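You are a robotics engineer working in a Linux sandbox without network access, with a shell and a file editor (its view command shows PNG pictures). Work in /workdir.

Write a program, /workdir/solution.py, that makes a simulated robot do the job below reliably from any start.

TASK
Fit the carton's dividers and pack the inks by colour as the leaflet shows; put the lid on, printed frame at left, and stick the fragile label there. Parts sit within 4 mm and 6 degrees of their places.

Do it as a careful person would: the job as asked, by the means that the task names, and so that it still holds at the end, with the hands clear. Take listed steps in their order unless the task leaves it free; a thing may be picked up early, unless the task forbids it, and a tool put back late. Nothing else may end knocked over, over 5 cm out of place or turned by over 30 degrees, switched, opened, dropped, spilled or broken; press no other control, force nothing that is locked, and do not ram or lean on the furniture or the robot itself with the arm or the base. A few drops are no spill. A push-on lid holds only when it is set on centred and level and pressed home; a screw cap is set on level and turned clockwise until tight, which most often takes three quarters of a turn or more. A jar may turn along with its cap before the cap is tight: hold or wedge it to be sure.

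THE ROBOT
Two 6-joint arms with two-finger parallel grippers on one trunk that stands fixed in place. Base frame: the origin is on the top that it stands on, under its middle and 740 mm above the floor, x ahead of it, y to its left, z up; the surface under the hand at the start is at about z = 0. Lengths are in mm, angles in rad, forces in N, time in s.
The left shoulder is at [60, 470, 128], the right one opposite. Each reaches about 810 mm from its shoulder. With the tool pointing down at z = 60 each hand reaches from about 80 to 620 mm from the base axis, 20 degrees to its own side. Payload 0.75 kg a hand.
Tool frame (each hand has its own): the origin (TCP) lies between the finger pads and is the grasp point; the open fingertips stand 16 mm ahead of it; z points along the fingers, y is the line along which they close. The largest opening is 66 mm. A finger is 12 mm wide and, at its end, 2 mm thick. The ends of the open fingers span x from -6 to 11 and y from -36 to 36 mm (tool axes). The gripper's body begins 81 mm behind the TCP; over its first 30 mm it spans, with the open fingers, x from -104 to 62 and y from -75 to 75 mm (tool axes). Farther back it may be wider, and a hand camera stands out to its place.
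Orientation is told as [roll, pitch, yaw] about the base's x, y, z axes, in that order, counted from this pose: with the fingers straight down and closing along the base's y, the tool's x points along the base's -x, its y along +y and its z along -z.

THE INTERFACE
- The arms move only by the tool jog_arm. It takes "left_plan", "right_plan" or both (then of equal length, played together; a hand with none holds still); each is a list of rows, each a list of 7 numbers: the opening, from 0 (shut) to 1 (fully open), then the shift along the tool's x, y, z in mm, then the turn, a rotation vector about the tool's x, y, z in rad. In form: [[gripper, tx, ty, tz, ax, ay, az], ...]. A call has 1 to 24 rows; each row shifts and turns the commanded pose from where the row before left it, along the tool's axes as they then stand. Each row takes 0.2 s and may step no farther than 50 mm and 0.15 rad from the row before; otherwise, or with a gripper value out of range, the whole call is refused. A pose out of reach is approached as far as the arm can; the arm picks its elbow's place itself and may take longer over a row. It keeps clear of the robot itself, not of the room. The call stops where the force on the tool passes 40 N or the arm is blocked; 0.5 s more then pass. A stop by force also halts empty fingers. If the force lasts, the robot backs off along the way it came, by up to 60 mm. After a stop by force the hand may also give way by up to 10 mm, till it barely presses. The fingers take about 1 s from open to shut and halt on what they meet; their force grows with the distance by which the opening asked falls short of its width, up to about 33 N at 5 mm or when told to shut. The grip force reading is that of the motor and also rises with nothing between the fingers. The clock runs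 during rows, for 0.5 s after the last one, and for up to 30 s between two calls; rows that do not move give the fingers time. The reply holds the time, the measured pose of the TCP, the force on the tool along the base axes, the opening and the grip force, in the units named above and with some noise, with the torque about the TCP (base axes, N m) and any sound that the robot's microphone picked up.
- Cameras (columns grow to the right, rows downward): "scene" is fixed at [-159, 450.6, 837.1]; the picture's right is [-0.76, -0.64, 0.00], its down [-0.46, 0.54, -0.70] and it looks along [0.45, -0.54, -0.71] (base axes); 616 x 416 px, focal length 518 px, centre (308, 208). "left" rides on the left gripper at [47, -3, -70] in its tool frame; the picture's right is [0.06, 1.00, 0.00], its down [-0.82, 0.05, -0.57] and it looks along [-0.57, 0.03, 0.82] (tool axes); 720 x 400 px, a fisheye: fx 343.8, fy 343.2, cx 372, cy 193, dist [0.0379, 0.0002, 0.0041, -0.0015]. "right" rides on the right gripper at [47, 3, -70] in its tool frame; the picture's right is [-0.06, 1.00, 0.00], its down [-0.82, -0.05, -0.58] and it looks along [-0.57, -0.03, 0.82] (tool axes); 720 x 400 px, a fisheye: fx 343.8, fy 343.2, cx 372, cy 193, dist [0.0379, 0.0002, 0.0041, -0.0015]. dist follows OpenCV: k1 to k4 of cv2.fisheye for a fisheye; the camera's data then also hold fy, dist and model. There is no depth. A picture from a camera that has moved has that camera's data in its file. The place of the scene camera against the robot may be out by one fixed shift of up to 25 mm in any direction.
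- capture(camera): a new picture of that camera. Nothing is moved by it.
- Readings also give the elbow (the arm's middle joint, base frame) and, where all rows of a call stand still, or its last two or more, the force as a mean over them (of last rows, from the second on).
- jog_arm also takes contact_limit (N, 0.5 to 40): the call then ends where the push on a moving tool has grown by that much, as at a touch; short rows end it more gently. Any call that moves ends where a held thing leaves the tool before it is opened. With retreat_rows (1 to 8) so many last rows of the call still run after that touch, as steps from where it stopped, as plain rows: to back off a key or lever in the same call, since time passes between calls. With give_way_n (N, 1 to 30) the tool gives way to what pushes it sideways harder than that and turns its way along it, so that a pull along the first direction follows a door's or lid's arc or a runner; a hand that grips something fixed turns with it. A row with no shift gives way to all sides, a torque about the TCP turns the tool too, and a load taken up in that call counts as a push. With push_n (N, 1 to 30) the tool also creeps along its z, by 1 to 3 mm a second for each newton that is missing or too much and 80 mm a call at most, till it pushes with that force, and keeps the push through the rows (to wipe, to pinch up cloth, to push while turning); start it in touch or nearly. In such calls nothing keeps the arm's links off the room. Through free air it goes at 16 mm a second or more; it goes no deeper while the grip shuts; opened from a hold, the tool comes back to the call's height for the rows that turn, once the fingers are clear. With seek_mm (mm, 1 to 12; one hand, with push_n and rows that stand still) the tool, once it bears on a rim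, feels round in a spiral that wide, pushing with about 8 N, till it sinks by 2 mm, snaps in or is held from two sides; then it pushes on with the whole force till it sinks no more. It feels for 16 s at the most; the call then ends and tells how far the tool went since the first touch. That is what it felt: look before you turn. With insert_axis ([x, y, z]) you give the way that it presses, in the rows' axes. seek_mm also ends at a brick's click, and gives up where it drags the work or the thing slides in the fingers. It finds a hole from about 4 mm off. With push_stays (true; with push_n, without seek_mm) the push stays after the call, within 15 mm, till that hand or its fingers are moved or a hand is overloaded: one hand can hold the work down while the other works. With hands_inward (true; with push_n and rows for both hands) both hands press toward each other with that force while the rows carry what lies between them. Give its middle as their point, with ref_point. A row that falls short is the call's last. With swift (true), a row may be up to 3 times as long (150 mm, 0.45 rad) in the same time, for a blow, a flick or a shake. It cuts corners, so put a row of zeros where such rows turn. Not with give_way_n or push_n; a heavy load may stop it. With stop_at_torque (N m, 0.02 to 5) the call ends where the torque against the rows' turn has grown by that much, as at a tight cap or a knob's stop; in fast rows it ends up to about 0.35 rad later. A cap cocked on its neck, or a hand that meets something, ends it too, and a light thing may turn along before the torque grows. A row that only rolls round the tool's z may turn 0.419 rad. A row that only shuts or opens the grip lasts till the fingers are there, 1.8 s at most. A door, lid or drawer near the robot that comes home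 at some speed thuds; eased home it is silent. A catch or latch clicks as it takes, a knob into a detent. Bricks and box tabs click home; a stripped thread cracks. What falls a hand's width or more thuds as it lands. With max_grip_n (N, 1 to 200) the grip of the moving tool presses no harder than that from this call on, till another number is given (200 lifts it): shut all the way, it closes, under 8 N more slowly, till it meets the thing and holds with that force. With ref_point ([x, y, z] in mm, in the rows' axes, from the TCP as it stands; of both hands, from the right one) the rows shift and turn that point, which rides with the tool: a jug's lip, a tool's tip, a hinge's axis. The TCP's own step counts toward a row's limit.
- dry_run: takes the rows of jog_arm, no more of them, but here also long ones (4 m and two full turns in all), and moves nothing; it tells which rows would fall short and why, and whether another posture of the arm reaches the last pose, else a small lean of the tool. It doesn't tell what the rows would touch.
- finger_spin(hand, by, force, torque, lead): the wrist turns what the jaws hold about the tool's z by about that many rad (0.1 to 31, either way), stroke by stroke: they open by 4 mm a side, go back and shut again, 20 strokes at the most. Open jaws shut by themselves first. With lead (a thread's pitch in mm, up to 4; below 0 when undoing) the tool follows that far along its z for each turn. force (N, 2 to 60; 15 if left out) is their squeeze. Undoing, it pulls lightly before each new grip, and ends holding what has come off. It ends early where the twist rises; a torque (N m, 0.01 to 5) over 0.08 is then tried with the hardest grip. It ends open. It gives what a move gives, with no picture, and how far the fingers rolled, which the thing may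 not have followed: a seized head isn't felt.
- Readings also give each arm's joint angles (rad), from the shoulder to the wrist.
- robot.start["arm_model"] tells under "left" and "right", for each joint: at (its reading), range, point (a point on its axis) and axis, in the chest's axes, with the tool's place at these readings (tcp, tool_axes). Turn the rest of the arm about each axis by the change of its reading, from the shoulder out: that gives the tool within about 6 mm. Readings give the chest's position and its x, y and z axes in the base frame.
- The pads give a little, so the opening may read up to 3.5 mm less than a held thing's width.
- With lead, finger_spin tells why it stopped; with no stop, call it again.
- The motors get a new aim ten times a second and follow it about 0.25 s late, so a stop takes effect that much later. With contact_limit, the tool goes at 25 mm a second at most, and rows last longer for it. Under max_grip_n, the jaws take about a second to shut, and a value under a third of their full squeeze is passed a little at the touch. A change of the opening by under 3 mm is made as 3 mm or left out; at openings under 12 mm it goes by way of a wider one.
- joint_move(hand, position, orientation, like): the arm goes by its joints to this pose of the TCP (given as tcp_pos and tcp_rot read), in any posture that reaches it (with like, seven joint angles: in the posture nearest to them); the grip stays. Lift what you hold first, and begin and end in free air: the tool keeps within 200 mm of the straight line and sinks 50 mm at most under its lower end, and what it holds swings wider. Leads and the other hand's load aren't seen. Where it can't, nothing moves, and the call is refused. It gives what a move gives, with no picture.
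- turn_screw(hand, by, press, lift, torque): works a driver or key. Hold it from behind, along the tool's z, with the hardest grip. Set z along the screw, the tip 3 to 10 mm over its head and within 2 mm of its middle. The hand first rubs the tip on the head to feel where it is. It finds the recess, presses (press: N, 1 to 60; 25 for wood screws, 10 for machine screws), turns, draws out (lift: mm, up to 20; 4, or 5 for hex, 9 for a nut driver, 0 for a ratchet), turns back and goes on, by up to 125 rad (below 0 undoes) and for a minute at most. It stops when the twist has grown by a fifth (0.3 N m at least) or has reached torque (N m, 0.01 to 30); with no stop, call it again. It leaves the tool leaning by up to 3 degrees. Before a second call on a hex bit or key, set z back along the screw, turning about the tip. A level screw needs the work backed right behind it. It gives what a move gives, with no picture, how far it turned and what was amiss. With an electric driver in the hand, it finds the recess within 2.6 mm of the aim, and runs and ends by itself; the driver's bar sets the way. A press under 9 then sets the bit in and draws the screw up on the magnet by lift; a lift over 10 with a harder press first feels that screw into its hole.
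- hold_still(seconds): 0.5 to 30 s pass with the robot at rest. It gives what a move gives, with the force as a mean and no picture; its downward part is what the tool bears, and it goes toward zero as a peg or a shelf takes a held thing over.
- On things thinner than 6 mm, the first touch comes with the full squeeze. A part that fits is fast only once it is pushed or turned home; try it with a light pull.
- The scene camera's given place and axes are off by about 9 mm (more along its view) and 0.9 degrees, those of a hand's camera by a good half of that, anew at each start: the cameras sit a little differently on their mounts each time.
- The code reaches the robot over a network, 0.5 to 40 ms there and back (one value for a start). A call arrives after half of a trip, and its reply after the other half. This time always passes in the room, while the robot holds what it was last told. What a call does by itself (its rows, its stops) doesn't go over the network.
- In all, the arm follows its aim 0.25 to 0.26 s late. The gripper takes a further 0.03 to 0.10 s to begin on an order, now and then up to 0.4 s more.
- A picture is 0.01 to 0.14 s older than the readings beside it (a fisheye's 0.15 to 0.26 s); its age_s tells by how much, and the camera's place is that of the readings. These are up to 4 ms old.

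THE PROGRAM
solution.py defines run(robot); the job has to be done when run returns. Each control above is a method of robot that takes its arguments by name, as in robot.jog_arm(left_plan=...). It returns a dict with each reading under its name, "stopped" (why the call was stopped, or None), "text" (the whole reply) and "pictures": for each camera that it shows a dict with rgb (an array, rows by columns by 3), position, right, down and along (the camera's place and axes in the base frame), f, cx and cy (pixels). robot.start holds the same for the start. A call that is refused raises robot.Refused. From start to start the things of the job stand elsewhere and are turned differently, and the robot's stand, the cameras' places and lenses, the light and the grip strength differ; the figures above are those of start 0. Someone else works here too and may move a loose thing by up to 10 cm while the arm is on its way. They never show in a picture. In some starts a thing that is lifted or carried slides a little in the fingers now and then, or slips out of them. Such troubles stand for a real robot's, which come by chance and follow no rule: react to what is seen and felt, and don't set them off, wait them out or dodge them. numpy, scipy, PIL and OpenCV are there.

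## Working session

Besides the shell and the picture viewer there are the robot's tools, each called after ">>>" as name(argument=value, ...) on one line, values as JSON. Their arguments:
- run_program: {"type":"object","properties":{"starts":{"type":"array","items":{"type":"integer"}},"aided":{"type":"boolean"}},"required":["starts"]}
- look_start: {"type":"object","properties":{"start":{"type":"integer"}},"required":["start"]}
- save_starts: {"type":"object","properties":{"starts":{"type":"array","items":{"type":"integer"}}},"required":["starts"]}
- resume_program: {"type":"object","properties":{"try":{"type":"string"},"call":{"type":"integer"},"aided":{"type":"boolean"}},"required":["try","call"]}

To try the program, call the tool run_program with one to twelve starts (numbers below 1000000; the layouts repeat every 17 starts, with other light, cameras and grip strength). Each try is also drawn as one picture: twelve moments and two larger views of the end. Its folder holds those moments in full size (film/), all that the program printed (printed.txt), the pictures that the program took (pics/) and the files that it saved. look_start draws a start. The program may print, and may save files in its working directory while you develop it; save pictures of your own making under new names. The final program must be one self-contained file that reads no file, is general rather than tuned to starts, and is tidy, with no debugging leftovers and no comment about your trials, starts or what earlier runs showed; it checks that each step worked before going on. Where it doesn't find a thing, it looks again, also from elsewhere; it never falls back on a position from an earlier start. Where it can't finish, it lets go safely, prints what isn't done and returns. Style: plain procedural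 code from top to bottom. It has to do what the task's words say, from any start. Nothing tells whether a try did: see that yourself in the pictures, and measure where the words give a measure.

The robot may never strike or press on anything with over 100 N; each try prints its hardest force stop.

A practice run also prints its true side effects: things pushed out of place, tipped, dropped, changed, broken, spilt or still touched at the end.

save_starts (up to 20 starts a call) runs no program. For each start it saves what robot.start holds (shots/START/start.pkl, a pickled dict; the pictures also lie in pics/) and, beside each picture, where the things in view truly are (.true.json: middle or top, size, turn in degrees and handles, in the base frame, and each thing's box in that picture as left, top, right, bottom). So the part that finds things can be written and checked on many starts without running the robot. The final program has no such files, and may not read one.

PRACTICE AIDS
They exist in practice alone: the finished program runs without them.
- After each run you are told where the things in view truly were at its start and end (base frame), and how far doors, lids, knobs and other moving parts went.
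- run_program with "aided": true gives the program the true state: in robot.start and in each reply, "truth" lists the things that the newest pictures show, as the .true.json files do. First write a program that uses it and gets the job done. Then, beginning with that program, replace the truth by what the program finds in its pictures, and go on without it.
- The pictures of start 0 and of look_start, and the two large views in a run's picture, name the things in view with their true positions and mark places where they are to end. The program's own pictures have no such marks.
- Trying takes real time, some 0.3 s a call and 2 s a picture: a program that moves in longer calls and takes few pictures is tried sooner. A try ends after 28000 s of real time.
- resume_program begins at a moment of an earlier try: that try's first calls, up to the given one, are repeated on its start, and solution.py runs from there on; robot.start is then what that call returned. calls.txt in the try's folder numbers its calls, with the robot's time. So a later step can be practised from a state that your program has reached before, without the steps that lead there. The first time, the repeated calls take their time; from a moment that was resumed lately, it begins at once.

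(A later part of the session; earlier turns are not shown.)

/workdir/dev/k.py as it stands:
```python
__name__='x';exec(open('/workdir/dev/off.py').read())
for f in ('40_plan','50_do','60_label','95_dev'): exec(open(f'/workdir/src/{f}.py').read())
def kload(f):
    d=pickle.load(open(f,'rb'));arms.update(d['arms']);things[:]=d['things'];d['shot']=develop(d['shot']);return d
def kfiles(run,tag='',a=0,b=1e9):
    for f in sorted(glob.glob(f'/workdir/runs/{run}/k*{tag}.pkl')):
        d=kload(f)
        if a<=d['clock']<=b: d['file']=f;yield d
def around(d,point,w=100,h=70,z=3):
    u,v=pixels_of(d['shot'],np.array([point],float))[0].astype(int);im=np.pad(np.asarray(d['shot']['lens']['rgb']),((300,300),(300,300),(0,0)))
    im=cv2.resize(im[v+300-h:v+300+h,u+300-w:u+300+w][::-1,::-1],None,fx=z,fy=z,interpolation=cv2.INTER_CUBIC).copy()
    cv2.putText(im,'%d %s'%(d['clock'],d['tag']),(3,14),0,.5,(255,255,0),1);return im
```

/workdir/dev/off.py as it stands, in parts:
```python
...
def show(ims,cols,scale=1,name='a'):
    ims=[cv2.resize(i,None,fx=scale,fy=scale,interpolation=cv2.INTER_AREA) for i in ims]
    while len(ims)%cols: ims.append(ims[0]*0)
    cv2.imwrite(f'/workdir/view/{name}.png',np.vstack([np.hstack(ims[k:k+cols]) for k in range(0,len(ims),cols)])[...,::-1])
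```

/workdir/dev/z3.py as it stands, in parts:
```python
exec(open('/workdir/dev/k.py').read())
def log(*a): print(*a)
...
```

>>> run_program(starts=[41,43,44,45,46,48,49,52,56,59,64,67], aided=true)

```text
start 41: the program ran to its end; ended at 694 s after 445 calls; force stops 0; side effects: none; picture: runs/032_start41/film.png
truly, at the start (base frame, mm): shallow carton middle [293.0, 54.0, 31.0], turned 96.0 degrees; long divider middle [322.0, 285.0, 29.0], turned -90.0 degrees; short divider middle [284.0, 285.0, 29.0], turned -90.0 degrees; short divider middle [246.0, 285.0, 29.0], turned -90.0 degrees; short divider middle [208.0, 285.0, 29.0], turned -90.0 degrees; red ink bottle middle [476.0, -159.0, 39.0], turned 92.0 degrees; yellow ink bottle middle [249.0, -156.0, 39.0], turned -64.0 degrees; green ink bottle middle [337.0, -148.0, 39.0], turned -175.0 degrees; blue ink bottle middle [369.0, -388.0, 39.0], turned 50.0 degrees; green ink bottle middle [140.0, 16.0, 39.0], turned 142.0 degrees; blue ink bottle middle [151.0, -151.0, 39.0], turned 87.0 degrees; red ink bottle middle [249.0, -343.0, 39.0], turned 15.0 degrees; yellow ink bottle middle [405.0, -276.0, 39.0], turned 150.0 degrees; carton lid middle [488.0, 373.0, 38.0], turned 27.0 degrees; fragile label middle [400.0, 10.0, 75.0], turned -90.0 degrees; label feeder middle [446.0, 10.0, 38.0], turned -90.0 degrees
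truly, at the end (base frame, mm): shallow carton middle [259.0, -15.0, 30.0], turned -91.0 degrees; long divider middle [259.0, -14.0, 30.0], turned 89.0 degrees; short divider middle [258.0, -60.0, 30.0], turned 0.0 degrees; short divider middle [259.0, -15.0, 30.0], turned -2.0 degrees; short divider middle [260.0, 30.0, 30.0], turned -1.0 degrees; red ink bottle middle [281.0, -39.0, 46.0], turned 102.0 degrees; yellow ink bottle middle [278.0, -82.0, 46.0], turned -95.0 degrees; green ink bottle middle [282.0, 54.0, 46.0], turned -166.0 degrees; blue ink bottle middle [237.0, -84.0, 46.0], turned 61.0 degrees; green ink bottle middle [237.0, -38.0, 46.0], turned -170.0 degrees; blue ink bottle middle [281.0, 8.0, 46.0], turned 57.0 degrees; red ink bottle middle [236.0, 52.0, 46.0], turned 24.0 degrees; yellow ink bottle middle [236.0, 10.0, 46.0], turned -121.0 degrees; carton lid middle [344.0, -16.0, 63.0], turned -90.0 degrees; fragile label middle [406.0, 10.0, 67.0], turned -90.0 degrees; desk clock middle [245.0, 522.0, 38.0], turned -180.0 degrees
Not done: lid, label - lost sight of the lid

start 43: the program ran to its end; ended at 868 s after 548 calls; force stops 0; side effects: none; picture: runs/032_start43/film.png
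truly, at the start (base frame, mm): shallow carton middle [290.0, -32.0, 31.0], turned -26.0 degrees; long divider middle [372.0, 285.0, 29.0], turned -90.0 degrees; short divider middle [334.0, 285.0, 29.0], turned -90.0 degrees; short divider middle [296.0, 285.0, 29.0], turned -90.0 degrees; short divider middle [258.0, 285.0, 29.0], turned -90.0 degrees; red ink bottle middle [491.0, -172.0, 39.0], turned -180.0 degrees; yellow ink bottle middle [339.0, -301.0, 39.0], turned -70.0 degrees; green ink bottle middle [263.0, -419.0, 39.0], turned 125.0 degrees; blue ink bottle middle [554.0, -221.0, 39.0], turned -5.0 degrees; green ink bottle middle [424.0, -166.0, 39.0], turned -168.0 degrees; blue ink bottle middle [190.0, -345.0, 39.0], turned -33.0 degrees; red ink bottle middle [358.0, -383.0, 39.0], turned -117.0 degrees; yellow ink bottle middle [90.0, -181.0, 39.0], turned -16.0 degrees; carton lid middle [569.0, 391.0, 38.0], turned -13.0 degrees; fragile label middle [443.0, 48.0, 75.0], turned -95.0 degrees; label feeder middle [489.0, 44.0, 38.0], turned -95.0 degrees
truly, at the end (base frame, mm): shallow carton middle [272.0, -22.0, 30.0], turned -90.0 degrees; carton lid middle [274.0, -23.0, 74.0], turned -90.0 degrees; fragile label middle [274.0, 43.0, 88.0], turned -90.0 degrees; desk clock middle [295.0, 522.0, 38.0], turned -180.0 degrees; foam corner middle [285.0, 613.0, 15.0], turned -90.0 degrees; drying capsule middle [415.0, 525.0, 12.0], turned -90.0 degrees; foam corner middle [415.0, 613.0, 15.0], turned -90.0 degrees; corner post middle [515.0, 522.0, 50.0], turned -90.0 degrees; foam corner middle [285.0, 705.0, 15.0], turned -90.0 degrees; corner post middle [515.0, 588.0, 50.0], turned -90.0 degrees; foam corner middle [415.0, 705.0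, 15.0], turned -90.0 degrees; corner post middle [515.0, 654.0, 50.0], turned -90.0 degrees

start 44: the program ran to its end; ended at 928 s after 591 calls; force stops 0; side effects: none; picture: runs/032_start44/film.png
truly, at the start (base frame, mm): shallow carton middle [294.0, -42.0, 31.0], turned -178.0 degrees; long divider middle [372.0, 285.0, 29.0], turned -90.0 degrees; short divider middle [334.0, 285.0, 29.0], turned -90.0 degrees; short divider middle [296.0, 285.0, 29.0], turned -90.0 degrees; short divider middle [258.0, 285.0, 29.0], turned -90.0 degrees; red ink bottle middle [449.0, -204.0, 39.0], turned -145.0 degrees; yellow ink bottle middle [141.0, -140.0, 39.0], turned 114.0 degrees; green ink bottle middle [518.0, -222.0, 39.0], turned 96.0 degrees; blue ink bottle middle [361.0, -207.0, 39.0], turned -10.0 degrees; green ink bottle middle [263.0, -157.0, 39.0], turned -82.0 degrees; blue ink bottle middle [405.0, -131.0, 39.0], turned -100.0 degrees; red ink bottle middle [414.0, -320.0, 39.0], turned 115.0 degrees; yellow ink bottle middle [266.0, -330.0, 39.0], turned -52.0 degrees; carton lid middle [497.0, 378.0, 38.0], turned -82.0 degrees; fragile label middle [450.0, 10.0, 75.0], turned -90.0 degrees; label feeder middle [496.0, 10.0, 38.0], turned -90.0 degrees
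truly, at the end (base frame, mm): shallow carton middle [281.0, -25.0, 30.0], turned -91.0 degrees; carton lid middle [281.0, -26.0, 74.0], turned -91.0 degrees; fragile label middle [283.0, 41.0, 88.0], turned -89.0 degrees; desk clock middle [295.0, 522.0, 38.0], turned -180.0 degrees; foam corner middle [285.0, 613.0, 15.0], turned -90.0 degrees; drying capsule middle [415.0, 525.0, 12.0], turned -90.0 degrees; foam corner middle [415.0, 613.0, 15.0], turned -90.0 degrees; corner post middle [515.0, 522.0, 50.0], turned -90.0 degrees; foam corner middle [285.0, 705.0, 15.0], turned -90.0 degrees; corner post middle [515.0, 588.0, 50.0], turned -90.0 degrees; foam corner middle [415.0, 705.0, 15.0], turned -90.0 degrees; corner post middle [515.0, 654.0, 50.0], turned -90.0 degrees

start 45: the program ran to its end; ended at 423 s after 248 calls; force stops 0; side effects: none; picture: runs/032_start45/film.png
truly, at the start (base frame, mm): shallow carton middle [316.0, -68.0, 31.0], turned -43.0 degrees; long divider middle [372.0, 235.0, 29.0], turned -90.0 degrees; short divider middle [334.0, 235.0, 29.0], turned -90.0 degrees; short divider middle [296.0, 235.0, 29.0], turned -90.0 degrees; short divider middle [258.0, 235.0, 29.0], turned -90.0 degrees; red ink bottle middle [479.0, -177.0, 39.0], turned -48.0 degrees; yellow ink bottle middle [158.0, -178.0, 39.0], turned -62.0 degrees; green ink bottle middle [247.0, -230.0, 39.0], turned -30.0 degrees; blue ink bottle middle [443.0, -329.0, 39.0], turned 63.0 degrees; green ink bottle middle [503.0, -261.0, 39.0], turned 30.0 degrees; blue ink bottle middle [339.0, -290.0, 39.0], turned 82.0 degrees; red ink bottle middle [179.0, -333.0, 39.0], turned 117.0 degrees; yellow ink bottle middle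 [262.0, -470.0, 39.0], turned 24.0 degrees; carton lid middle [472.0, 246.0, 38.0], turned 100.0 degrees; fragile label middle [450.0, -40.0, 75.0], turned -90.0 degrees; label feeder middle [496.0, -40.0, 38.0], turned -90.0 degrees
truly, at the end (base frame, mm): shallow carton middle [271.0, 39.0, 31.0], turned -90.0 degrees; long divider middle [270.0, 39.0, 30.0], turned 90.0 degrees; short divider middle [271.0, -7.0, 30.0], turned -1.0 degrees; short divider middle [271.0, 38.0, 30.0], turned 12.0 degrees; short divider middle [270.0, 84.0, 30.0], turned 0.0 degrees; red ink bottle middle [278.0, 25.0, 71.0], turned 57.0 degrees; yellow ink bottle middle [296.0, -28.0, 46.0], turned -112.0 degrees; green ink bottle middle [247.0, -230.0, 39.0], turned -30.0 degrees; blue ink bottle middle [443.0, -329.0, 39.0], turned 63.0 degrees; green ink bottle middle [503.0, -261.0, 39.0], turned 30.0 degrees; blue ink bottle middle [339.0, -290.0, 39.0], turned 82.0 degrees; red ink bottle middle [179.0, -333.0, 39.0], turned 117.0 degrees; yellow ink bottle middle [262.0, -470.0, 39.0], turned 24.0 degrees; carton lid middle [472.0, 246.0, 38.0], turned 100.0 degrees; fragile label middle [450.0, -40.0, 75.0], turned -90.0 degrees
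Not done: inks, lid, label - lost sight of the red ink

start 46: the program ran to its end; ended at 912 s after 596 calls; force stops 0; side effects: none; picture: runs/032_start46/film.png
truly, at the start (base frame, mm): shallow carton middle [290.0, 40.0, 31.0], turned -174.0 degrees; long divider middle [372.0, 285.0, 29.0], turned -90.0 degrees; short divider middle [334.0, 285.0, 29.0], turned -90.0 degrees; short divider middle [296.0, 285.0, 29.0], turned -90.0 degrees; short divider middle [258.0, 285.0, 29.0], turned -90.0 degrees; red ink bottle middle [130.0, -74.0, 39.0], turned 30.0 degrees; yellow ink bottle middle [355.0, -411.0, 39.0], turned -9.0 degrees; green ink bottle middle [146.0, -201.0, 39.0], turned 87.0 degrees; blue ink bottle middle [325.0, -263.0, 39.0], turned -30.0 degrees; green ink bottle middle [487.0, -184.0, 39.0], turned 110.0 degrees; blue ink bottle middle [413.0, -135.0, 39.0], turned -5.0 degrees; red ink bottle middle [310.0, -329.0, 39.0], turned 93.0 degrees; yellow ink bottle middle [239.0, -268.0, 39.0], turned 82.0 degrees; carton lid middle [572.0, 364.0, 38.0], turned 137.0 degrees; fragile label middle [438.0, 74.0, 75.0], turned -82.0 degrees; label feeder middle [483.0, 80.0, 38.0], turned -82.0 degrees
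truly, at the end (base frame, mm): shallow carton middle [277.0, -21.0, 30.0], turned -92.0 degrees; carton lid middle [276.0, -22.0, 74.0], turned -92.0 degrees; fragile label middle [282.0, 47.0, 88.0], turned -92.0 degrees; desk clock middle [295.0, 522.0, 38.0], turned -180.0 degrees; drying capsule middle [415.0, 525.0, 12.0], turned -90.0 degrees; foam corner middle [415.0, 613.0, 15.0], turned -90.0 degrees; corner post middle [515.0, 522.0, 50.0], turned -90.0 degrees; corner post middle [515.0, 588.0, 50.0], turned -90.0 degrees; corner post middle [515.0, 654.0, 50.0], turned -90.0 degrees

start 48: the program ran to its end; ended at 1007 s after 634 calls; force stops 0; side effects: none; picture: runs/032_start48/film.png
truly, at the start (base frame, mm): shallow carton middle [307.0, 59.0, 31.0], turned 98.0 degrees; long divider middle [372.0, 285.0, 29.0], turned -90.0 degrees; short divider middle [334.0, 285.0, 29.0], turned -90.0 degrees; short divider middle [296.0, 285.0, 29.0], turned -90.0 degrees; short divider middle [258.0, 285.0, 29.0], turned -90.0 degrees; red ink bottle middle [431.0, -297.0, 39.0], turned -148.0 degrees; yellow ink bottle middle [286.0, -238.0, 39.0], turned -101.0 degrees; green ink bottle middle [369.0, -221.0, 39.0], turned 103.0 degrees; blue ink bottle middle [112.0, -72.0, 39.0], turned -100.0 degrees; green ink bottle middle [118.0, 90.0, 39.0], turned -159.0 degrees; blue ink bottle middle [439.0, -366.0, 39.0], turned 165.0 degrees; red ink bottle middle [221.0, -157.0, 39.0], turned -129.0 degrees; yellow ink bottle middle [514.0, -181.0, 39.0], turned 143.0 degrees; carton lid middle [462.0, 333.0, 38.0], turned -95.0 degrees; fragile label middle [420.0, 8.0, 75.0], turned -88.0 degrees; label feeder middle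 [466.0, 10.0, 38.0], turned -88.0 degrees
truly, at the end (base frame, mm): shallow carton middle [279.0, 78.0, 30.0], turned -91.0 degrees; carton lid middle [278.0, 77.0, 74.0], turned -91.0 degrees; fragile label middle [280.0, 142.0, 88.0], turned -93.0 degrees; desk clock middle [295.0, 522.0, 38.0], turned -180.0 degrees; foam corner middle [285.0, 613.0, 15.0], turned -90.0 degrees; drying capsule middle [415.0, 525.0, 12.0], turned -90.0 degrees; foam corner middle [415.0, 613.0, 15.0], turned -90.0 degrees; corner post middle [515.0, 522.0, 50.0], turned -90.0 degrees; foam corner middle [285.0, 705.0, 15.0], turned -90.0 degrees; corner post middle [515.0, 588.0, 50.0], turned -90.0 degrees; foam corner middle [415.0, 705.0, 15.0], turned -90.0 degrees; corner post middle [515.0, 654.0, 50.0], turned -90.0 degrees

start 49: the program ran to its end; ended at 859 s after 549 calls; force stops 0; side effects: none; picture: runs/032_start49/film.png
truly, at the start (base frame, mm): shallow carton middle [301.0, -8.0, 31.0], turned 175.0 degrees; long divider middle [372.0, 285.0, 29.0], turned -90.0 degrees; short divider middle [334.0, 285.0, 29.0], turned -90.0 degrees; short divider middle [296.0, 285.0, 29.0], turned -90.0 degrees; short divider middle [258.0, 285.0, 29.0], turned -90.0 degrees; red ink bottle middle [286.0, -149.0, 39.0], turned -164.0 degrees; yellow ink bottle middle [390.0, -321.0, 39.0], turned -144.0 degrees; green ink bottle middle [419.0, 136.0, 39.0], turned 96.0 degrees; blue ink bottle middle [500.0, -164.0, 39.0], turned -3.0 degrees; green ink bottle middle [87.0, -248.0, 39.0], turned 55.0 degrees; blue ink bottle middle [442.0, -172.0, 39.0], turned 99.0 degrees; red ink bottle middle [147.0, 99.0, 39.0], turned 124.0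 degrees; yellow ink bottle middle [197.0, -129.0, 39.0], turned 119.0 degrees; carton lid middle [491.0, 375.0, 38.0], turned -68.0 degrees; fragile label middle [445.0, -11.0, 75.0], turned -87.0 degrees; label feeder middle [491.0, -9.0, 38.0], turned -87.0 degrees
truly, at the end (base frame, mm): shallow carton middle [281.0, 56.0, 30.0], turned -92.0 degrees; carton lid middle [282.0, 55.0, 74.0], turned -92.0 degrees; fragile label middle [282.0, 122.0, 88.0], turned -94.0 degrees; desk clock middle [295.0, 522.0, 38.0], turned -180.0 degrees; foam corner middle [285.0, 613.0, 15.0], turned -90.0 degrees; drying capsule middle [415.0, 525.0, 12.0], turned -90.0 degrees; foam corner middle [415.0, 613.0, 15.0], turned -90.0 degrees; corner post middle [515.0, 522.0, 50.0], turned -90.0 degrees; foam corner middle [285.0, 705.0, 15.0], turned -90.0 degrees; corner post middle [515.0, 588.0, 50.0], turned -90.0 degrees; foam corner middle [415.0, 705.0, 15.0], turned -90.0 degrees; corner post middle [515.0, 654.0, 50.0], turned -90.0 degrees

start 52: the program ran to its end; ended at 839 s after 545 calls; force stops 0; side effects: none; picture: runs/032_start52/film.png
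truly, at the start (base frame, mm): shallow carton middle [291.0, -7.0, 31.0], turned 85.0 degrees; long divider middle [372.0, 235.0, 29.0], turned -90.0 degrees; short divider middle [334.0, 235.0, 29.0], turned -90.0 degrees; short divider middle [296.0, 235.0, 29.0], turned -90.0 degrees; short divider middle [258.0, 235.0, 29.0], turned -90.0 degrees; red ink bottle middle [402.0, -421.0, 39.0], turned -113.0 degrees; yellow ink bottle middle [274.0, -386.0, 39.0], turned 161.0 degrees; green ink bottle middle [150.0, -188.0, 39.0], turned 105.0 degrees; blue ink bottle middle [214.0, -279.0, 39.0], turned 89.0 degrees; green ink bottle middle [152.0, -29.0, 39.0], turned 0.0 degrees; blue ink bottle middle [185.0, -106.0, 39.0], turned 136.0 degrees; red ink bottle middle [280.0, -236.0, 39.0], turned 72.0 degrees; yellow ink bottle middle [485.0, -241.0, 39.0], turned 177.0 degrees; carton lid middle [515.0, 334.0, 38.0], turned 109.0 degrees; fragile label middle [434.0, 69.0, 75.0], turned -110.0 degrees; label feeder middle [477.0, 53.0, 38.0], turned -110.0 degrees
truly, at the end (base frame, mm): shallow carton middle [286.0, -22.0, 30.0], turned -91.0 degrees; carton lid middle [288.0, -23.0, 74.0], turned -91.0 degrees; fragile label middle [289.0, 42.0, 88.0], turned -91.0 degrees; desk clock middle [295.0, 472.0, 38.0], turned -180.0 degrees; foam corner middle [285.0, 563.0, 15.0], turned -90.0 degrees; drying capsule middle [415.0, 475.0, 12.0], turned -90.0 degrees; foam corner middle [415.0, 563.0, 15.0], turned -90.0 degrees; foam corner middle [285.0, 655.0, 15.0], turned -90.0 degrees; corner post middle [515.0, 472.0, 50.0], turned -90.0 degrees; corner post middle [515.0, 538.0, 50.0], turned -90.0 degrees; foam corner middle [415.0, 655.0,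 15.0], turned -90.0 degrees; corner post middle [515.0, 604.0, 50.0], turned -90.0 degrees; corner post middle [515.0, 670.0, 50.0], turned -90.0 degrees

start 56: the program ran to its end; ended at 1010 s after 635 calls; force stops 0; side effects: none; picture: runs/032_start56/film.png
truly, at the start (base frame, mm): shallow carton middle [285.0, -36.0, 31.0], turned -94.0 degrees; long divider middle [372.0, 135.0, 29.0], turned -90.0 degrees; short divider middle [334.0, 135.0, 29.0], turned -90.0 degrees; short divider middle [296.0, 135.0, 29.0], turned -90.0 degrees; short divider middle [258.0, 135.0, 29.0], turned -90.0 degrees; red ink bottle middle [320.0, -397.0, 39.0], turned 129.0 degrees; yellow ink bottle middle [228.0, -474.0, 39.0], turned -99.0 degrees; green ink bottle middle [173.0, -291.0, 39.0], turned 1.0 degrees; blue ink bottle middle [152.0, -125.0, 39.0], turned -22.0 degrees; green ink bottle middle [392.0, -420.0, 39.0], turned -50.0 degrees; blue ink bottle middle [474.0, -439.0, 39.0], turned 38.0 degrees; red ink bottle middle [470.0, -537.0, 39.0], turned 118.0 degrees; yellow ink bottle middle [436.0, -196.0, 39.0], turned 171.0 degrees; carton lid middle [543.0, 135.0, 38.0], turned 158.0 degrees; fragile label middle [428.0, -74.0, 75.0], turned -89.0 degrees; corner post middle [515.0, 438.0, 50.0], turned -90.0 degrees
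truly, at the end (base frame, mm): shallow carton middle [283.0, -117.0, 30.0], turned -92.0 degrees; carton lid middle [284.0, -118.0, 74.0], turned -92.0 degrees; fragile label middle [289.0, -52.0, 88.0], turned -92.0 degrees; desk clock middle [295.0, 372.0, 38.0], turned -180.0 degrees; foam corner middle [415.0, 463.0, 15.0], turned -90.0 degrees; drying capsule middle [415.0, 375.0, 12.0], turned -90.0 degrees; corner post middle [515.0, 438.0, 50.0], turned -90.0 degrees; corner post middle [515.0, 372.0, 50.0], turned -90.0 degrees; corner post middle [515.0, 504.0, 50.0], turned -90.0 degrees

start 59: the program ran to its end; ended at 910 s after 598 calls; force stops 0; side effects: none; picture: runs/032_start59/film.png
truly, at the start (base frame, mm): shallow carton middle [303.0, 21.0, 31.0], turned -93.0 degrees; long divider middle [372.0, 285.0, 29.0], turned -90.0 degrees; short divider middle [334.0, 285.0, 29.0], turned -90.0 degrees; short divider middle [296.0, 285.0, 29.0], turned -90.0 degrees; short divider middle [258.0, 285.0, 29.0], turned -90.0 degrees; red ink bottle middle [427.0, -387.0, 39.0], turned 113.0 degrees; yellow ink bottle middle [421.0, -217.0, 39.0], turned -74.0 degrees; green ink bottle middle [448.0, -101.0, 39.0], turned -96.0 degrees; blue ink bottle middle [262.0, -225.0, 39.0], turned -86.0 degrees; green ink bottle middle [181.0, -46.0, 39.0], turned -97.0 degrees; blue ink bottle middle [249.0, -153.0, 39.0], turned -123.0 degrees; red ink bottle middle [379.0, -149.0, 39.0], turned -81.0 degrees; yellow ink bottle middle [285.0, -294.0, 39.0], turned 75.0 degrees; carton lid middle [466.0, 303.0, 38.0], turned -98.0 degrees; fragile label middle [415.0, 12.0, 75.0], turned -92.0 degrees; label feeder middle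 [461.0, 10.0, 38.0], turned -92.0 degrees
truly, at the end (base frame, mm): shallow carton middle [274.0, -23.0, 30.0], turned -91.0 degrees; carton lid middle [276.0, -24.0, 74.0], turned -91.0 degrees; fragile label middle [277.0, 42.0, 88.0], turned -91.0 degrees; desk clock middle [295.0, 522.0, 38.0], turned -180.0 degrees; foam corner middle [285.0, 613.0, 15.0], turned -90.0 degrees; drying capsule middle [415.0, 525.0, 12.0], turned -90.0 degrees; foam corner middle [415.0, 613.0, 15.0], turned -90.0 degrees; corner post middle [515.0, 522.0, 50.0], turned -90.0 degrees; foam corner middle [285.0, 705.0, 15.0], turned -90.0 degrees; corner post middle [515.0, 588.0, 50.0], turned -90.0 degrees; foam corner middle [415.0, 705.0, 15.0], turned -90.0 degrees; corner post middle [515.0, 654.0, 50.0], turned -90.0 degrees

start 64: the program ran to its end; ended at 921 s after 582 calls; force stops 0; side effects: none; picture: runs/032_start64/film.png
truly, at the start (base frame, mm): shallow carton middle [343.0, -127.0, 31.0], turned 92.0 degrees; long divider middle [372.0, 135.0, 29.0], turned -90.0 degrees; short divider middle [334.0, 135.0, 29.0], turned -90.0 degrees; short divider middle [296.0, 135.0, 29.0], turned -90.0 degrees; short divider middle [258.0, 135.0, 29.0], turned -90.0 degrees; red ink bottle middle [258.0, -385.0, 39.0], turned 129.0 degrees; yellow ink bottle middle [174.0, -323.0, 39.0], turned 137.0 degrees; green ink bottle middle [102.0, -345.0, 39.0], turned 96.0 degrees; blue ink bottle middle [362.0, -389.0, 39.0], turned -156.0 degrees; green ink bottle middle [251.0, -552.0, 39.0], turned -77.0 degrees; blue ink bottle middle [481.0, -381.0, 39.0], turned -168.0 degrees; red ink bottle middle [450.0, -120.0, 39.0],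 turned 35.0 degrees; yellow ink bottle middle [157.0, -96.0, 39.0], turned 80.0 degrees; carton lid middle [569.0, 191.0, 38.0], turned -165.0 degrees; fragile label middle [443.0, -251.0, 75.0], turned -87.0 degrees; foam corner middle [415.0, 463.0, 15.0], turned -90.0 degrees
truly, at the end (base frame, mm): shallow carton middle [281.0, -49.0, 30.0], turned -92.0 degrees; carton lid middle [282.0, -51.0, 74.0], turned -92.0 degrees; fragile label middle [287.0, 15.0, 88.0], turned -92.0 degrees; desk clock middle [295.0, 372.0, 38.0], turned -180.0 degrees; foam corner middle [285.0, 463.0, 15.0], turned -90.0 degrees; foam corner middle [415.0, 463.0, 15.0], turned -90.0 degrees; drying capsule middle [415.0, 375.0, 12.0], turned -90.0 degrees; corner post middle [515.0, 438.0, 50.0], turned -90.0 degrees; corner post middle [515.0, 372.0, 50.0], turned -90.0 degrees; corner post middle [515.0, 504.0, 50.0], turned -90.0 degrees; corner post middle [515.0, 570.0, 50.0], turned -90.0 degrees; label feeder middle [489.0, -249.0, 38.0], turned -87.0 degrees

start 67: the program ran to its end; ended at 873 s after 556 calls; force stops 0; side effects: none; picture: runs/032_start67/film.png
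truly, at the start (base frame, mm): shallow carton middle [269.0, -1.0, 31.0], turned 37.0 degrees; long divider middle [322.0, 235.0, 29.0], turned -90.0 degrees; short divider middle [284.0, 235.0, 29.0], turned -90.0 degrees; short divider middle [246.0, 235.0, 29.0], turned -90.0 degrees; short divider middle [208.0, 235.0, 29.0], turned -90.0 degrees; red ink bottle middle [299.0, -342.0, 39.0], turned -23.0 degrees; yellow ink bottle middle [120.0, -109.0, 39.0], turned 90.0 degrees; green ink bottle middle [171.0, -198.0, 39.0], turned -52.0 degrees; blue ink bottle middle [305.0, -245.0, 39.0], turned -125.0 degrees; green ink bottle middle [403.0, -309.0, 39.0], turned 173.0 degrees; blue ink bottle middle [463.0, -176.0, 39.0], turned -64.0 degrees; red ink bottle middle [105.0, 13.0, 39.0], turned -122.0 degrees; yellow ink bottle middle [218.0, -348.0, 39.0], turned 15.0 degrees; carton lid middle [470.0, 283.0, 38.0], turned 11.0 degrees; fragile label middle [400.0, -40.0, 75.0], turned -90.0 degrees; label feeder middle [446.0, -40.0, 38.0], turned -90.0 degrees
truly, at the end (base frame, mm): shallow carton middle [259.0, 31.0, 30.0], turned -92.0 degrees; carton lid middle [259.0, 29.0, 74.0], turned -92.0 degrees; fragile label middle [261.0, 95.0, 88.0], turned -93.0 degrees; desk clock middle [245.0, 472.0, 38.0], turned -180.0 degrees; foam corner middle [235.0, 563.0, 15.0], turned -90.0 degrees; drying capsule middle [365.0, 475.0, 12.0], turned -90.0 degrees; foam corner middle [365.0, 563.0, 15.0], turned -90.0 degrees; corner post middle [465.0, 472.0, 50.0], turned -90.0 degrees; foam corner middle [235.0, 655.0, 15.0], turned -90.0 degrees; corner post middle [465.0, 538.0, 50.0], turned -90.0 degrees; foam corner middle [365.0, 655.0, 15.0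], turned -90.0 degrees; corner post middle [465.0, 604.0, 50.0], turned -90.0 degrees; corner post middle [465.0, 670.0, 50.0], turned -90.0 degrees
```

```bash
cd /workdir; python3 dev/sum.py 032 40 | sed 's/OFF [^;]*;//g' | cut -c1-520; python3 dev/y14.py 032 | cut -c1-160
```

```text
032_start41 694s label 40.2 62.0 z67 yaw 0 lid z63 t73 | 349: 490:h blue  4; 669:STOP left stopped in row 19 (left hand):; 669:SLIPPED lid (array([255.9,  -9.6, 101. ]; 674:q lid 0.49 0.49 moved 3.8; 676:q lid 0.60 0.60 moved 5.4; 680:q lid 0.27 0.27 moved 7.7; 685:q lid 0.55 0.55 moved 5.4; 689:q lid 0.30 0.30 moved 7.8; 689:STUCK lost sight of the lid
032_start43 868s label 0.2 0.0 z88 yaw 0 lid z74 t0 | 180:inhand long  [0.89, 0.4, -0.0, -5.5]; 226:q carton 0.64 0.64 moved 2.1; 398: 856:OFF label [-3.1, 4.9, 1.5, 0.0, 0.0]
032_start44 928s label -0.8 0.8 z88 yaw 2 lid z74 t0 | 274:BLOCKED short divider; 378:NOTE doubt yellow ink; 449: 540:STOP right stopped in row 5 (right hand); 540:SLIPPED green ink (array([ 508.2, -223.4; 542:q green ink 0.00 0.00 moved 0.0; 542:q green ink 0.04 0.53 moved 108.1; 545:q green ink 0.00 0.41 moved 79.8; 922:OFF label [-3.3, 8.0, 1.5, 2.0, 0.0]
032_start45 423s label -211.6 71.3 z75 yaw -190 lid z38 t0 | 379:NOTE doubt yellow ink; 400:STOP right stopped in row 15 (right hand; 400:SLIPPED red ink (array([291.2,  16.4, 10; 402:q red ink 0.27 0.27 moved 11.1; 402:q red ink 0.22 0.22 moved 5.5; 405:q red ink 0.40 0.63 moved 63.9; 405:q red ink 0.37 0.37 moved 8.1; 408:q red ink 0.17 0.37 moved 68.7; 408:q red ink 0.19 0.41 moved 143.5; 412:q red ink 0.33 0.33 moved 6.0; 415:q red ink 0.07 0.63 moved 67.9; 415:q red ink 0.13 0.26 moved 83.8; 415:STUCK lost sig
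032_start46 912s label -3.0 3.6 z88 yaw 0 lid z74 t0 | 388:NOTE doubt yellow ink; 391: 469: 494:BLOCKED green ink; 504:BLOCKED green ink; 506:NOTE put back green ink; 522:MOVED green ink [ 482.7 -185.8] [ 474.6 ; 622: 742:q carton 0.51 0.51 moved 1.0; 744:BLOCKED lid; 747:q carton 0.62 0.62 moved 0.8; 901:OFF label [-0.3, 9.8, 1.5, 0.0, 0.0]
032_start48 1007s label 1.2 0.9 z88 yaw -2 lid z74 t0 | 419: 509:BLOCKED green ink; 528:BLOCKED green ink; 530:NOTE put back green ink; 544:h green 12; 552:h green 11; 560:h green 11; 568:h green 11; 576:h green 11; 749: 874:q lid 0.49 0.49 moved 0.7; 997:OFF label [-3.7, 6.6, 1.5, -2.0, 0.0]
032_start49 860s label -0.8 -2.3 z88 yaw -2 lid z74 t0 | 383:NOTE doubt yellow ink; 419: 726:q lid 0.53 0.53 moved 1.9; 849:OFF label [-5.1, 8.9, 1.5, -3.0, 0.0]
032_start52 839s label 1.2 -0.1 z88 yaw 0 lid z74 t0 | 541: 637: 673:q carton 0.63 0.63 moved 1.3; 828:OFF label [-4.0, 5.5, 1.5, 0.0, 0.0]
032_start56 1010s label 0.1 2.7 z88 yaw 0 lid z74 t0 | 195:BLOCKED long divider; 215:BLOCKED long divider; 270:inhand short [0.79, -2.3, -0.4, -5.5]; 503: 781:NOTE miss [-0.1  0.6  5.3  0.  -0.  -0. ; 782:RETAKE lid; 821:MOVED lid [545.3 137. ] [441.4 198.7]; 840:q carton 0.54 0.54 moved 0.7; 998:OFF label [-0.3, 4.6, 1.5, 1.0, 0.0]
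032_start59 910s label 0.2 -0.2 z88 yaw 0 lid z74 t0 | 210:q carton 0.56 0.56 moved 0.5; 354: 418: 630:BLOCKED red ink; 648:BLOCKED red ink; 650:NOTE put back red ink; 899:OFF label [-3.0, 5.2, 1.5, 0.0, 0.0]
032_start64 921s label 0.1 2.7 z88 yaw 0 lid z74 t0 | 306:inhand short [0.95, -0.0, -0.1, 4.5]; 368:NOTE doubt yellow ink; 440: 686:RETAKE lid; 688:MOVED lid [574.2 191. ] [616.  229.4]; 716:MOVED lid [573.5 190.4] [442.6 200.9]; 737:q carton 0.64 0.64 moved 0.4; 796:q lid 0.61 0.61 moved 0.7; 910:OFF label [-2.0, 7.3, 1.5, 0.0, 0.0]
032_start67 873s label 0.2 -0.3 z88 yaw -1 lid z74 t0 | 450: 630: 692:q carton 0.52 0.52 moved 1.1; 746:q lid 0.57 0.57 moved 0.7; 863:OFF label [-3.9, 8.1, 1.5, -1.0, 0.0]
032_start43 az 0.55 laid -0.2 0.5 final-laid 0.4 -0.5 yaw 0 seen-laid 0.7 0.8 yaw 0.2 carton -90.0
032_start44 az 0.30 laid 0.3 -0.5 final-laid -1.1 1.3 yaw 2 seen-laid -0.8 1.5 yaw 1.4 carton -91.0
032_start46 az 0.55 laid -0.8 2.3 final-laid -2.2 1.3 yaw 0 seen-laid -2.3 0.7 yaw 0.2 carton -92.0
032_start48 az 2.59 laid -0.1 0.2 final-laid 1.3 0.7 yaw -2 seen-laid 0.4 0.8 yaw -1.5 carton -91.0
032_start49 az 2.59 laid -1.1 -1.9 final-laid 0.3 -0.4 yaw -2 seen-laid -0.2 0.7 yaw -1.8 carton -92.0
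032_start52 az 1.05 laid -1.1 0.0 final-laid 2.3 -0.1 yaw 0 seen-laid 1.7 0.2 yaw 0.8 carton -91.0
032_start56 az 0.30 laid 0.5 2.1 final-laid -0.4 0.6 yaw 0 seen-laid -0.8 0.6 yaw 0.5 carton -92.0
032_start59 az 0.30 laid 0.3 -1.2 final-laid -0.1 1.0 yaw 0 seen-laid -0.8 1.4 yaw 0.3 carton -91.0
032_start64 az 2.59 laid 0.7 0.8 final-laid -0.6 1.9 yaw 0 seen-laid -0.8 1.0 yaw -0.0 carton -92.0
032_start67 az 2.59 laid -0.6 -0.4 final-laid 0.8 0.1 yaw -1 seen-laid 0.6 0.9 yaw -0.7 carton -92.0

032_start41 [-0.0, 1.7] [1.5, 0.7] -> [0.6, 0.9, 1.5]
032_start43 [-0.5, -0.2] [0.8, -0.3] -> [3.1, 1.1, 1.2]
032_start44 [-0.1, 1.2] [1.4, 0.1] -> [1.6, 1.7, 0.4]
032_start45 [-0.8, 0.0] [1.3, 0.5] -> [0.6, 0.8, 0.6]
032_start46 [-0.5, -0.2] [-1.1, -0.0] -> [1.4, 3.4, 0.7]
032_start48 [-0.6, 0.3] [0.3, 0.3] -> [1.1, 1.2, 1.4]
032_start49 [-1.5, -0.7] [-0.8, -0.2] -> [2.0, 2.3, 0.2]
032_start52 [-0.4, 0.5] [0.4, 0.1] -> [0.9, 1.5, 1.2]
032_start56 [0.3, 0.8] [-1.1, -1.5] -> [3.9, 1.9, 29.5] | [0.9, 1.6] [-1.8, -1.3] -> [3.1, 2.7, 29.5] | [0.9, 1.6] [-2.2, -0.7] -> [1.3, -2.6, 1.0]
032_start59 [-0.3, -0.7] [0.3, -0.3] -> [0.5, 1.2, 0.5]
032_start64 [-0.7, 0.4] [-0.3, 1.0] -> [3.1, 0.4, 1.4]
032_start67 [-0.5, -0.9] [-0.2, -1.1] -> [1.9, 1.2, 1.0]
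```

```bash
cd /workdir && grep -A26 "CHECK bottles" runs/032_start41/log.txt | cut -c1-170; echo; grep -n "take short" -A22 runs/032_start45/log.txt | grep -v "refresh\|hover" | sed -n 17,36p | cut -c1-150; grep -A22 "take red" runs/032_start45/log.txt | head -14 | cut -c1-150
```

```text
  632 CHECK bottles
  642       refresh carton 0.83 0.83 moved 0.8
  649       refresh lid 0.92 0.92 moved 2.5
  652       hover lid ('0.72 0.58', array([-0.1, -0.6,  0.1]))
  657 take lid left mark 21 lean 0.0 10.8 [ 0.4 -1.8  1.5]
  669 STOP left stopped in row 19 (left hand): the held thing left the tool; the commanded pose is now the measured one
  669 SLIPPED lid (array([255.9,  -9.6, 101. ]), array([476.6, 379.8,   0. ]))
  669 T shallow carton [259.0, -15.0, 30.0] -91.0 0
  669 T long divider [259.0, -14.0, 30.0] 89.0 0
  669 T short divider [258.0, -60.0, 30.0] 0.0 0
  669 T short divider [259.0, -15.0, 30.0] -2.0 2
  669 T short divider [260.0, 30.0, 30.0] -1.0 0
  669 T red ink bottle [281.0, -39.0, 46.0] 102.0 0
  669 T yellow ink bottle [278.0, -82.0, 46.0] -95.0 0
  669 T green ink bottle [282.0, 54.0, 46.0] -166.0 0
  669 T blue ink bottle [237.0, -84.0, 46.0] 61.0 0
  669 T green ink bottle [237.0, -38.0, 46.0] -170.0 0
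  669 T blue ink bottle [281.0, 8.0, 46.0] 57.0 0
  669 T red ink bottle [236.0, 52.0, 46.0] 24.0 0
  669 T yellow ink bottle [236.0, 10.0, 46.0] -121.0 0
  669 T carton lid [344.0, -16.0, 63.0] -90.0 73
  669 T fragile label [406.0, 10.0, 67.0] -90.0 2
  669 T label feeder [446.0, 10.0, 38.0] -90.0 0
  674       refresh lid 0.49 0.49 moved 3.8
  676       refresh lid 0.60 0.60 moved 5.4
  680       refresh lid 0.27 0.27 moved 7.7
  685       refresh lid 0.55 0.55 moved 5.4

53:  301 take short divider left mark 18 lean 0.0 1.8 [-0.  -0.5 -0. ]
55-  311     before true-est [-1.3 -0.9 -0.1] yaw 1 tilt 1 | carton [-2.2  0.9  0.5]
56-  311       in hand 0.90 [-1.6 -0.1  0.6 -0.1  0.2 -0. ]
57-  311     over true-est [ 0.3 -0.9 -0.7] yaw 1 tilt 1 | carton [-2.2  0.9  0.5]
58-  315       e0 [ 0.7 -0.5  0.1]
59-  323    lower end [-1.4 -2.3] height 0.6
61-  332       seated 0.82 [-0.  -0.7  1.7  0.2  0.4 -0.7]
62-  332     done true-est [ 0.1 -1.   0.5] yaw -1 tilt 0 | carton [-2.3  1.   0.5]
63-  332 CHECK dividers
67-  354 take yellow ink right mark 23 lean 0.0 22.0 [-1.2 -1.6 -1.3]
69-  361     over true-est [-0.5 -0.4  1.9] yaw 0 tilt 0 | carton [-2.3  1.5  0.5]
70-  365       e0 [ 0.2  0.7 -0.1]
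71-  373    lower end [2.3 1. ] height -1.9
73-  379       seated 0.00 None
74-  379 NOTE doubt yellow ink
  394 take red ink right mark 21 lean 0.2 22.1 [-1.1 -0.1  0.4]
  400 STOP right stopped in row 15 (right hand): the held thing left the tool; the commanded pose is now the measured one
  400 SLIPPED red ink (array([291.2,  16.4, 103.4]), array([ 480.8, -178.3,    0. ]))
  400 T shallow carton [271.0, 39.0, 31.0] -90.0 0
  400 T long divider [270.0, 39.0, 30.0] 90.0 0
  400 T short divider [271.0, -7.0, 30.0] -1.0 0
  400 T short divider [271.0, 38.0, 30.0] 12.0 1
  400 T short divider [270.0, 84.0, 30.0] 0.0 0
  400 T red ink bottle [278.0, 25.0, 71.0] 57.0 66
  400 T yellow ink bottle [296.0, -28.0, 46.0] -112.0 0
  400 T green ink bottle [247.0, -230.0, 39.0] -30.0 0
  400 T blue ink bottle [443.0, -329.0, 39.0] 63.0 0
  400 T green ink bottle [503.0, -261.0, 39.0] 30.0 0
  400 T blue ink bottle [339.0, -290.0, 39.0] 82.0 0
```

```bash
cd /workdir && cat > dev/z6.py <<'E'
exec(open('/workdir/dev/k.py').read())
ims=[]
for d in kfiles('032_start41','',655,690):
    im=np.asarray(d['shot']['lens']['rgb'])[::-1,::-1].copy();cv2.putText(im,'%d %s'%(d['clock'],d['tag']),(3,14),0,.6,(255,255,0),1);ims.append(im)
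ims=ims[:4]
for d in kfiles('032_start45','seated',290,380):
    im=np.asarray(d['shot']['lens']['rgb'])[::-1,::-1].copy();cv2.putText(im,'%d %s'%(d['clock'],d['tag']),(3,14),0,.6,(255,255,0),1);ims.append(im)
show(ims[:6],2,1)
E
python3 dev/z6.py
```

```text
(no output)
```

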